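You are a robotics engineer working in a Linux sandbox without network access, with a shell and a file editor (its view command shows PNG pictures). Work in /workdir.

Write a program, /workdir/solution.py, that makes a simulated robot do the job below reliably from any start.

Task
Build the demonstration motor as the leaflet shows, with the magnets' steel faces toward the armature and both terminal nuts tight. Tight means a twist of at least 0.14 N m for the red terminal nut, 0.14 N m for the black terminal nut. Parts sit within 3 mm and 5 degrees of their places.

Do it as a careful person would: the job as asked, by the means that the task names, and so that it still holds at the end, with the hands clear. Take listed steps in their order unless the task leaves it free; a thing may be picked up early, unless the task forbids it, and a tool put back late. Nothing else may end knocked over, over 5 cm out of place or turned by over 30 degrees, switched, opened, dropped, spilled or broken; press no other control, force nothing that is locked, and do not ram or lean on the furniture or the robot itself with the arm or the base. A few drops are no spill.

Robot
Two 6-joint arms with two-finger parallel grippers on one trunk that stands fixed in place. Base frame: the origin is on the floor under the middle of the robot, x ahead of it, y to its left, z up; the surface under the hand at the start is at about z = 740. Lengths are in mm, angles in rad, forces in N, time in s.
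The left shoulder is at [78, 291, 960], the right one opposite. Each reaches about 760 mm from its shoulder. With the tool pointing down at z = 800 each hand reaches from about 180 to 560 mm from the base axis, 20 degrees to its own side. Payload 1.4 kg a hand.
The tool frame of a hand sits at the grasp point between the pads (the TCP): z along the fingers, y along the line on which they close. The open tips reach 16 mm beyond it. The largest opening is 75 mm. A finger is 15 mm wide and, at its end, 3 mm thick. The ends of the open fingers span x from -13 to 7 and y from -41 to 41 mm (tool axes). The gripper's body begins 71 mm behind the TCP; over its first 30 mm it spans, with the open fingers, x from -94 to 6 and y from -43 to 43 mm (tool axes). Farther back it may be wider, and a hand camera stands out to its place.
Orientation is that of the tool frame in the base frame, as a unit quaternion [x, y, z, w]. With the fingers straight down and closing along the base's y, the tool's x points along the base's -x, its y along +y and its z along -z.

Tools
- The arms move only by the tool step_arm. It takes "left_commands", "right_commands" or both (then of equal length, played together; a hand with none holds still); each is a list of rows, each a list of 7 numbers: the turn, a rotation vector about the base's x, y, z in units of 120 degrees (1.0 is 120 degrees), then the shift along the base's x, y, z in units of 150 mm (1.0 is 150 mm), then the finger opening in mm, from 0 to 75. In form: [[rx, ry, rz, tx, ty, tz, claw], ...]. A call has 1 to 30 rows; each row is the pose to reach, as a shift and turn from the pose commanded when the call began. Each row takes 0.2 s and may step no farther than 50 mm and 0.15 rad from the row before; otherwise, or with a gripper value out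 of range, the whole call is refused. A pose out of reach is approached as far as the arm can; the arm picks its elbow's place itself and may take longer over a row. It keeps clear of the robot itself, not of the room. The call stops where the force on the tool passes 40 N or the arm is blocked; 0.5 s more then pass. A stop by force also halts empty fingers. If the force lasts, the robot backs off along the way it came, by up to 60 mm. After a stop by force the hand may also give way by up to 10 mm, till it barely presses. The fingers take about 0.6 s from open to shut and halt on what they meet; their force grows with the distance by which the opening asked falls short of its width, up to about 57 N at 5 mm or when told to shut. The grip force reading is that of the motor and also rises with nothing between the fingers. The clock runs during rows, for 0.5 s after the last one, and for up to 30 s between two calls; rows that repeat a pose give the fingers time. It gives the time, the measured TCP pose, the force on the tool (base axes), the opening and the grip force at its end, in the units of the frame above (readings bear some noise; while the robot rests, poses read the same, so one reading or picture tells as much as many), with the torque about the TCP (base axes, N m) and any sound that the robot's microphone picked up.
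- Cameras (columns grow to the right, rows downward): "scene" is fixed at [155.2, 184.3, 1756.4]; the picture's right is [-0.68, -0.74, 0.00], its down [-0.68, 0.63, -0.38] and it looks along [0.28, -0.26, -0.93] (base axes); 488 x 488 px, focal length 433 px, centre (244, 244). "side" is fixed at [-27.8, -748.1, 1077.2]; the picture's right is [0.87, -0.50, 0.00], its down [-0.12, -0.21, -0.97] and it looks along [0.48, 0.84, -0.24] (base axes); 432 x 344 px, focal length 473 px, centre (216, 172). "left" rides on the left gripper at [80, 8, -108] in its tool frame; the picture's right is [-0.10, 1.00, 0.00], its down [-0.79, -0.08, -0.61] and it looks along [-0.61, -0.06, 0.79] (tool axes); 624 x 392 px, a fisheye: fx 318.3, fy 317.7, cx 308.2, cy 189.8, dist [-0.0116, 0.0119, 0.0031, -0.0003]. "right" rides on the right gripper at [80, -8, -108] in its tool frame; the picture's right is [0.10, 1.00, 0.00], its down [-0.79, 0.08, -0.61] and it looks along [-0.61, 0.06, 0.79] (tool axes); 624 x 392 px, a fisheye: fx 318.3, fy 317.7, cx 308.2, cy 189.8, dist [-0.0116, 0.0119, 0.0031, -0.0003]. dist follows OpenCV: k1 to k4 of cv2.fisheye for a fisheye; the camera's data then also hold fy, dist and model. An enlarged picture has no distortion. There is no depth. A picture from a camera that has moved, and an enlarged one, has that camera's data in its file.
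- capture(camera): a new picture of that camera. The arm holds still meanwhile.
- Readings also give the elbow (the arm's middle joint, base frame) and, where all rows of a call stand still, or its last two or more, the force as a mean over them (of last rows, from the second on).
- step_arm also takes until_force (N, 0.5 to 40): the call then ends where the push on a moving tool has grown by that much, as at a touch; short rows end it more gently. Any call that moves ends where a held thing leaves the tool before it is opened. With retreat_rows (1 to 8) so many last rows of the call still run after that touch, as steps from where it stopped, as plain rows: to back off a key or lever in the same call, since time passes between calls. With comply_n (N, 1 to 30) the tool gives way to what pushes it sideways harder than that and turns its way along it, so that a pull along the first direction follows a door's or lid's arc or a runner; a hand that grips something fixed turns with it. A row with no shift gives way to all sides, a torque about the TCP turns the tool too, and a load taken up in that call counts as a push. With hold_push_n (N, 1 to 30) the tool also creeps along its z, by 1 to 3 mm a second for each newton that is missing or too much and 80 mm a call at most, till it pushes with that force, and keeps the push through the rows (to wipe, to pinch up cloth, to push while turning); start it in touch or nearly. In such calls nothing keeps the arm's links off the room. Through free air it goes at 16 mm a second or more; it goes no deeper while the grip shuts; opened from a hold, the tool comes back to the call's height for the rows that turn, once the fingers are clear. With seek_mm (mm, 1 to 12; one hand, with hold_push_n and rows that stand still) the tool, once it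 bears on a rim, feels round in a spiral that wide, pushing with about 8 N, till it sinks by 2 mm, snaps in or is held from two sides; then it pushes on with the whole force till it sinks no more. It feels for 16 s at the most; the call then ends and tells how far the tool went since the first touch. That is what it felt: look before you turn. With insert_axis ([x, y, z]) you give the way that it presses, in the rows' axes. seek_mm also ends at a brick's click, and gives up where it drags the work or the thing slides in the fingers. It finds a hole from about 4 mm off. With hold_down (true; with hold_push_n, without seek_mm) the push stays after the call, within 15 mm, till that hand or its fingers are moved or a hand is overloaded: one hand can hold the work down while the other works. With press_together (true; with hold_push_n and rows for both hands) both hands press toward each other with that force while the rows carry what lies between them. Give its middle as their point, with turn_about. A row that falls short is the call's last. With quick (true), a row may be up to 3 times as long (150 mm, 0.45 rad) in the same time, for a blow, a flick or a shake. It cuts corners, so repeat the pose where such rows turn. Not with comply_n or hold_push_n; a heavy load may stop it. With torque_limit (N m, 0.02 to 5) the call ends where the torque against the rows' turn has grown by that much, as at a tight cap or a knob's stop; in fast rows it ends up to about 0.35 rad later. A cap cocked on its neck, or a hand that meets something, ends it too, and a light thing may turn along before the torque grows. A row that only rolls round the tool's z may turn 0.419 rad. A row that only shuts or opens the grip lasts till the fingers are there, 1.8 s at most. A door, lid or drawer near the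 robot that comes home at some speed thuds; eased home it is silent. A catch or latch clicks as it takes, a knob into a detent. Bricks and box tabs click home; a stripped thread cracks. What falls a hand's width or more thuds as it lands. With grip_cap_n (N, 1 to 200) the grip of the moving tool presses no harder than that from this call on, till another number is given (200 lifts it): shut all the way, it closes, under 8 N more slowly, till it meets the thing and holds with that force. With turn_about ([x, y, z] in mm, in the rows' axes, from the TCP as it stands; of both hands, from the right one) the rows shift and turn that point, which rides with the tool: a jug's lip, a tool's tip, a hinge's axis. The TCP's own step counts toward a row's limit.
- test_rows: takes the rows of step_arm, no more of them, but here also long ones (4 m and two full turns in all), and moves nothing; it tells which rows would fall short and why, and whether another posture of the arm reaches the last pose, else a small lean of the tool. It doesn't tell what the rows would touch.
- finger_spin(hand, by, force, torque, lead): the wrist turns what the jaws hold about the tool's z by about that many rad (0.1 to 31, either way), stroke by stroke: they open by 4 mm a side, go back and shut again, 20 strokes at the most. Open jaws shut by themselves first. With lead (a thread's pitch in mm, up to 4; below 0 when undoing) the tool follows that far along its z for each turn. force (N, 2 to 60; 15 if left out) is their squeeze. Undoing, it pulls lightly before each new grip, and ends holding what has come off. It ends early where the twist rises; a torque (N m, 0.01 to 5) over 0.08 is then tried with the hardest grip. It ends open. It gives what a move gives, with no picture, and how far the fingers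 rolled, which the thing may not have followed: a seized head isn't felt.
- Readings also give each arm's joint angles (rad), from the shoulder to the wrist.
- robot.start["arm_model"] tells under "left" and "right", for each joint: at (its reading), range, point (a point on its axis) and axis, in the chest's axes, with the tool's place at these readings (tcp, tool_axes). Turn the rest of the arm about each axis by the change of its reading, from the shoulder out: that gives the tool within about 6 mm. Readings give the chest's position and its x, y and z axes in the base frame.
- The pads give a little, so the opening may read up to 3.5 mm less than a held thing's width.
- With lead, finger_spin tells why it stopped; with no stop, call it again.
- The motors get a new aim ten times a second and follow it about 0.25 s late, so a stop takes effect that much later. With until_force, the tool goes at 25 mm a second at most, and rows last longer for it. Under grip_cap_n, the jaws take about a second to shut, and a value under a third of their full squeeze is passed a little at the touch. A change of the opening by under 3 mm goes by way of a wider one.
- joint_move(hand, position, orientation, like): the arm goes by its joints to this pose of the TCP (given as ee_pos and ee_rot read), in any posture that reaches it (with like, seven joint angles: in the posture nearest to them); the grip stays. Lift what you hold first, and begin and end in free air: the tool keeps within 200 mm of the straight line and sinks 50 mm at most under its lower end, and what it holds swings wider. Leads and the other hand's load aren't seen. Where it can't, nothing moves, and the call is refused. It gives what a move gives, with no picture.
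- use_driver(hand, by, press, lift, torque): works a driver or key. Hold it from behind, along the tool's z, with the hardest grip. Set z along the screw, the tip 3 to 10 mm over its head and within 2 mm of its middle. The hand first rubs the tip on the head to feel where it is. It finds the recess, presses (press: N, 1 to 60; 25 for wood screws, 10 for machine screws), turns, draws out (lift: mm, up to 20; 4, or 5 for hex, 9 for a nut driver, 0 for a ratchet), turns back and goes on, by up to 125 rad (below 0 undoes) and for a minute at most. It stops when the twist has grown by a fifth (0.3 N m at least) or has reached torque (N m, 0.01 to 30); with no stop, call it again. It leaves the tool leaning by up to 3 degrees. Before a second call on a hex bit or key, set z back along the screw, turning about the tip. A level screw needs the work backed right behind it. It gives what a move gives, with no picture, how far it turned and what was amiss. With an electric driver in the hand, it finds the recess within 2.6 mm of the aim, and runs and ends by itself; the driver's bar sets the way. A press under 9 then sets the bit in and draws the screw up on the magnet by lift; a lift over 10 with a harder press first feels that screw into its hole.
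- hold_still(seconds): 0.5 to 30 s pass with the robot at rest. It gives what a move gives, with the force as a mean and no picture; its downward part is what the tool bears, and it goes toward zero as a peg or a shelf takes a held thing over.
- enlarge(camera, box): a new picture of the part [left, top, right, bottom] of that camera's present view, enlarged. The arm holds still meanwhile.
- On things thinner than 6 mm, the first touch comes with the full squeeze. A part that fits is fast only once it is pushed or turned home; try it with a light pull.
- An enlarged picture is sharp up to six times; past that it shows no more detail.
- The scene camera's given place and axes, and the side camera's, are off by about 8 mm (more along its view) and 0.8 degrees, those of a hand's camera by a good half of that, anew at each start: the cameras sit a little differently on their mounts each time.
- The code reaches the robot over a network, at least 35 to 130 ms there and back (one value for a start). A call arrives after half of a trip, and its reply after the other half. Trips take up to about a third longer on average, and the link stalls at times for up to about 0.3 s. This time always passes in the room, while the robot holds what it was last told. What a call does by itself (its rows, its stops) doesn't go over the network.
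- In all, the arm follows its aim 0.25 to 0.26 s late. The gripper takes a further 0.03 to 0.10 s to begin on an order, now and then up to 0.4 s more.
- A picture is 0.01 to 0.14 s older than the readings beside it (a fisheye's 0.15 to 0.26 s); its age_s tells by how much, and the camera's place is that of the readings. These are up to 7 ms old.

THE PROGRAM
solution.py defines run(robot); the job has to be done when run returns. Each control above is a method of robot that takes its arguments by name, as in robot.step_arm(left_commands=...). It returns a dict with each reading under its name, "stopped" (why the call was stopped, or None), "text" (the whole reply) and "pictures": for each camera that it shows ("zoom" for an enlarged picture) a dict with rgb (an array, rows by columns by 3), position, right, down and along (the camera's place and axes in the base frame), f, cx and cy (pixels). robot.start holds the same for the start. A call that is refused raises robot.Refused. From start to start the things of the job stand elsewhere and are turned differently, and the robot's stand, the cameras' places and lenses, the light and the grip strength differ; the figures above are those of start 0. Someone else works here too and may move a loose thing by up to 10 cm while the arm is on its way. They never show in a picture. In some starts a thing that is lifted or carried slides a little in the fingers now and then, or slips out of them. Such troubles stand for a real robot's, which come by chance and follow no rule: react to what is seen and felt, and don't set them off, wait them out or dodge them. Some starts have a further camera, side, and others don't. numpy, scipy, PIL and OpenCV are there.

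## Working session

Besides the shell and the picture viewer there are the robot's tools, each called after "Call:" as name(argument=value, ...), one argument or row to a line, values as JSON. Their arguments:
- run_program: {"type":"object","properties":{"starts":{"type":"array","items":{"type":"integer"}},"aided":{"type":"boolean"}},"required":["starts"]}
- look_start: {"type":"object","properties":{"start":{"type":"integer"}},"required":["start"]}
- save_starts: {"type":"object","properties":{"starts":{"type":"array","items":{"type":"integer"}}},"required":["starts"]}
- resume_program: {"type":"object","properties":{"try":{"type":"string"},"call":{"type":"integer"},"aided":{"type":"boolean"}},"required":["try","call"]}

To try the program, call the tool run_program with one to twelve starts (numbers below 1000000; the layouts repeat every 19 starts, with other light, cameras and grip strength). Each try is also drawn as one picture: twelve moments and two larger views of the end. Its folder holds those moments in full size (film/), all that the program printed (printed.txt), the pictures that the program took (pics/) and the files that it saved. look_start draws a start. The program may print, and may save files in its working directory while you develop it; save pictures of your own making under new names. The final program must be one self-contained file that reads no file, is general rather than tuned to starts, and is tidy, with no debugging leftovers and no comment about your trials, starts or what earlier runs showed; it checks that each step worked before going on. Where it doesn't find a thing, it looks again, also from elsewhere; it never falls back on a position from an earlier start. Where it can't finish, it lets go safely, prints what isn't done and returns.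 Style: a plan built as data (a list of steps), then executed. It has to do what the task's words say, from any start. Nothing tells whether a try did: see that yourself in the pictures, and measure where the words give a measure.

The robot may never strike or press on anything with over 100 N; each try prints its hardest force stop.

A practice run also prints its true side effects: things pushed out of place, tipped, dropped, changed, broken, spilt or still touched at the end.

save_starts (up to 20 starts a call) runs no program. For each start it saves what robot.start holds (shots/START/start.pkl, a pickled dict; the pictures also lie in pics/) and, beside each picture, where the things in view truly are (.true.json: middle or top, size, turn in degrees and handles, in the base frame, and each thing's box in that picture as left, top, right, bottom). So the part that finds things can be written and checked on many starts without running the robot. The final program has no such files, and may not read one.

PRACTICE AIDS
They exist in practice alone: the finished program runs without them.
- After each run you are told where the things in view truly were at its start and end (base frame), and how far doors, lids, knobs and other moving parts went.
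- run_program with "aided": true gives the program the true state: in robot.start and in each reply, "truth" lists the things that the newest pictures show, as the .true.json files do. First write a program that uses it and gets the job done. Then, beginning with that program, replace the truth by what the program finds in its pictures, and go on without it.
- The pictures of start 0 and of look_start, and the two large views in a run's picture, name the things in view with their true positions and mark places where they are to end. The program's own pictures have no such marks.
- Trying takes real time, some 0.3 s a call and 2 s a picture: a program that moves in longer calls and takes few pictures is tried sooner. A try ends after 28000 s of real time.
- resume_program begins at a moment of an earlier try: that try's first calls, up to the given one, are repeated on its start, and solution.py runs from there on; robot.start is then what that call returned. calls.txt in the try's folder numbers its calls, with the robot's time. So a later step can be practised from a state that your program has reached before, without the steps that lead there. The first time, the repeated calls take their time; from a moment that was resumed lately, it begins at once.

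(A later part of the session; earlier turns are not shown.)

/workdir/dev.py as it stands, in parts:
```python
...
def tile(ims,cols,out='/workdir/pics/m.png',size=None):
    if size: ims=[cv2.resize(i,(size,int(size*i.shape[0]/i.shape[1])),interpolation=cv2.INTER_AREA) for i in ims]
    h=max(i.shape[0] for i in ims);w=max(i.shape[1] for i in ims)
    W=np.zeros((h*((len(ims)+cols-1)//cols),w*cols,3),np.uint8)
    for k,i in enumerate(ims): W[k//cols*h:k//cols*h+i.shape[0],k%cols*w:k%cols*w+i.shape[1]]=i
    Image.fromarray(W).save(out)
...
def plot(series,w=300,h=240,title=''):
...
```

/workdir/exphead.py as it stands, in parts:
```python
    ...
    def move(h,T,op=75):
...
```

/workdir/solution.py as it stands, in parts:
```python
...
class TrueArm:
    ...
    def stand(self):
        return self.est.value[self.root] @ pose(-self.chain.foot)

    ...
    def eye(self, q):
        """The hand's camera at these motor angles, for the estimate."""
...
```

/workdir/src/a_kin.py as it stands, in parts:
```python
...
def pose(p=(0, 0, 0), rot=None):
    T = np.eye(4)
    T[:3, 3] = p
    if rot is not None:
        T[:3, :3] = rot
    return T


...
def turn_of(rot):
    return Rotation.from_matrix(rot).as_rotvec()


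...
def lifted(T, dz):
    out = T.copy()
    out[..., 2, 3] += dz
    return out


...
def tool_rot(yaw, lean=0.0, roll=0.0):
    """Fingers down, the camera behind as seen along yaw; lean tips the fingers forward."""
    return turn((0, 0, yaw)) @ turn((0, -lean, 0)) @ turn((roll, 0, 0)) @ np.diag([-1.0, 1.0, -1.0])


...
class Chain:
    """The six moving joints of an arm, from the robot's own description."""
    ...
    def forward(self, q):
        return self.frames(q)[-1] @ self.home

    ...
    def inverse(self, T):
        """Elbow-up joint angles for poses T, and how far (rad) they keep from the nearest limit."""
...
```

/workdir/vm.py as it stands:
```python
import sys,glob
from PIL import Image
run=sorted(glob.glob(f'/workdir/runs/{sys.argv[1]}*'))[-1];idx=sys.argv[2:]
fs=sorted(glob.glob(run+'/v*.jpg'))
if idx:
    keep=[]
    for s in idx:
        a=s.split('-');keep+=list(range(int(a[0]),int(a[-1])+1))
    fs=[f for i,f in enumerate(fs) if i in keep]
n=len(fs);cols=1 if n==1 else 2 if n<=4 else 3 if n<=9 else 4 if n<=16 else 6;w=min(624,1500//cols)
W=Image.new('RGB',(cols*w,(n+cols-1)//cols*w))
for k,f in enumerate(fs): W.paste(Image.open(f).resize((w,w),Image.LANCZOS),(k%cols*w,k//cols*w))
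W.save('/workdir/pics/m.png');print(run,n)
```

Call:
run_program(
  starts=[7],
  aided=true,
)

```text
start 7: the program ran to its end; ended at 1261 s after 703 calls; force stops 0; side effects: none; picture: runs/012_start7/film.png
truly, at the start (base frame, mm): motor base middle [398.0, -11.0, 760.0], turned 4.0 degrees; armature middle [640.0, 165.0, 774.0], turned -90.0 degrees; bearing post middle [520.0, 180.0, 771.0], turned -90.0 degrees; red field magnet middle [508.0, -272.0, 770.0], turned -46.0 degrees; brush holder middle [618.0, -187.0, 762.0], turned -8.0 degrees; bearing post middle [520.0, 120.0, 771.0], turned -90.0 degrees; blue field magnet middle [396.0, -314.0, 770.0], turned -153.0 degrees; brush holder middle [559.0, -122.0, 762.0], turned 11.0 degrees; red terminal nut middle [551.0, -209.0, 747.0], turned 174.0 degrees; black terminal nut middle [474.0, -136.0, 747.0], turned -135.0 degrees
truly, at the end (base frame, mm): motor base middle [398.0, -12.0, 760.0], turned 4.0 degrees; armature middle [640.0, 165.0, 774.0], turned -90.0 degrees; bearing post middle [331.0, 22.0, 775.0], turned -176.0 degrees; red field magnet middle [381.0, -76.0, 770.0], turned 7.0 degrees; brush holder middle [618.0, -187.0, 762.0], turned -8.0 degrees; bearing post middle [520.0, 120.0, 771.0], turned -90.0 degrees; blue field magnet middle [396.0, -314.0, 770.0], turned -153.0 degrees; brush holder middle [231.0, -1.0, 762.0], turned 120.0 degrees; red terminal nut middle [551.0, -209.0, 747.0], turned 174.0 degrees; black terminal nut middle [233.0, 5.0, 760.0], turned -59.0 degrees; feeder deck middle [285.0, 910.0, 785.0], turned -90.0 degrees
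wn [231.63   4.   770.95] op 18.6 F [ 1.   0.4 13.3] M [-0.13 -0.08  0.02] 
  err [-2.87  4.49 14.71  0.48  0.74 -0.03]
 see relay 0.21 82 [ 1.78  1.26 -0.95 -0.07  0.06 -0.19]
choose bnut left final cost 0.45 z [ 0.  0. -1.] [ 0.   0.  19.5] w 19.6
 see bnut 0.18 82 [-1.09 -5.16  1.39 -0.09  0.09 -0.35]
at [244.72   7.7  807.5 ] op 35.8 F [-0.8  0.4 -0.1] M [ 0.   -0.02 -0.01] 
  err [ 19.71   4.92 -47.61  -0.31  -0.24  -4.52]
shut [244.52   7.4  807.39] op 0.0 F [ 0.7 -0.1  0.6] M [0.01 0.01 0.05] 
up [245.65  11.64 846.47] op 0.0 F [-0.3 -0.1 -1.6] M [-0.02 -0.03  0.02] 
 held bnut 0.08 47 [-0.81 -0.16 -0.29  0.04 -0.12  0.01]
 held bnut 0.24 47 [ 0.91 -0.09  0.11 -0.13  0.19  0.02]
 base left 0.92 347 [ 1.74  0.04 -0.8   0.12 -0.2   0.22]
  part vs goal [ 1.61 -2.34 20.36 -0.22  0.14  0.22]
bnut spiral 4 [ 1.93 -0.3  15.  ] [ 2.39 -0.   10.33] [2.46 1.07 5.19] [ 0.1 -0.4 -0.2]
bnut spiral 7 [ 1.25  1.88 12.41] [1.69 1.51 8.97] [0.02 2.79 4.9 ] [ 5.1 -2.1  0.3]
bnut spiral 4 [-0.54  3.09 11.31] [1.32 2.24 8.94] [-1.44  3.81  5.96] [ 1.5 -1.3  0. ]
bnut spiral 7 [-1.68  2.95 13.05] [-0.27  1.18 11.91] [-3.56  2.18  3.69] [ 2.7 -1.8 -0.5]
bnut spiral 4 [-1.83  1.48 12.59] [ 0.38 -1.06 12.67] [-3.89 -0.85  4.98] [ 4.  -3.2 -0.3]
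bnut spiral 7 [-2.51 -1.08 12.27] [ 1.26 -3.44 11.86] [-3.05 -0.83  4.84] [-0.5  1.4 -0.5]
bnut spiral 4 [ 0.33 -0.94 12.98] [ 3.08 -2.41 10.63] [ 1.96 -3.08  7.56] [ 5.  -2.8  0.1]
bnut spiral 7 [ 1.09 -1.26 13.07] [ 3.95 -3.48 12.14] [ 1.62 -0.71  3.82] [ 1.9 -0.3 -1.8]
 held bnut 0.13 46 [-1.52  0.61 -0.31 -0.26 -0.24 -0.13]
 base left 0.91 365 [-0.04 -1.27 -0.76  0.05 -0.08 -0.02]
  part vs goal [-2.33 -2.71 26.02 -0.34  0.86 -0.06]
bnut seek [ 0.94 -0.1  14.15] [  0.78  -0.16 -58.39] 12.6 chest axes: [[1.0, 0.0, 0.0], [0.0, 1.0, 0.0], [0.0, 0.0, 1.0]]
bnut seek [-0.83  0.28 15.98] [ -0.16  -0.47 -59.67] 12.5 chest axes: [[1.0, 0.0, 0.0], [0.0, 1.0, 0.0], [0.0, 0.0, 1.0]]
bnut seek [-1.17 -2.42 14.86] [  0.69  -4.89 -57.74] 12.6 chest axes: [[1.0, 0.0, 0.0], [0.0, 1.0, 0.0], [0.0, 0.0, 1.0]]
 held bnut 0.07 60 [-1.58  0.5  -0.25 -0.22 -0.33 -0.11]
 base left 0.9 376 [ 1.8   1.42 -0.36  0.22 -0.32  0.13]
  part vs goal [-3.96  2.42 22.    0.14  0.68 -0.17]
taps 2 [0.45 1.17 5.26]
 push 0 [0.92 0.52 3.15] [-0.5  0.3 -1. ]
 push -4 [ 2.6  -0.65 -0.32] [0.3 0.  0.5]
 push -8 [ 1.76 -0.98 -4.31] [0.3 0.4 0.3]
 push -12 [ 1.4  -0.24 -7.5 ] [ 0.5 -0.4  0.3]
open [410.52  41.31 836.22] op 28.9 F [ 0.5  0.3 -0.4] M [-0.01 -0.01 -0.02]
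```

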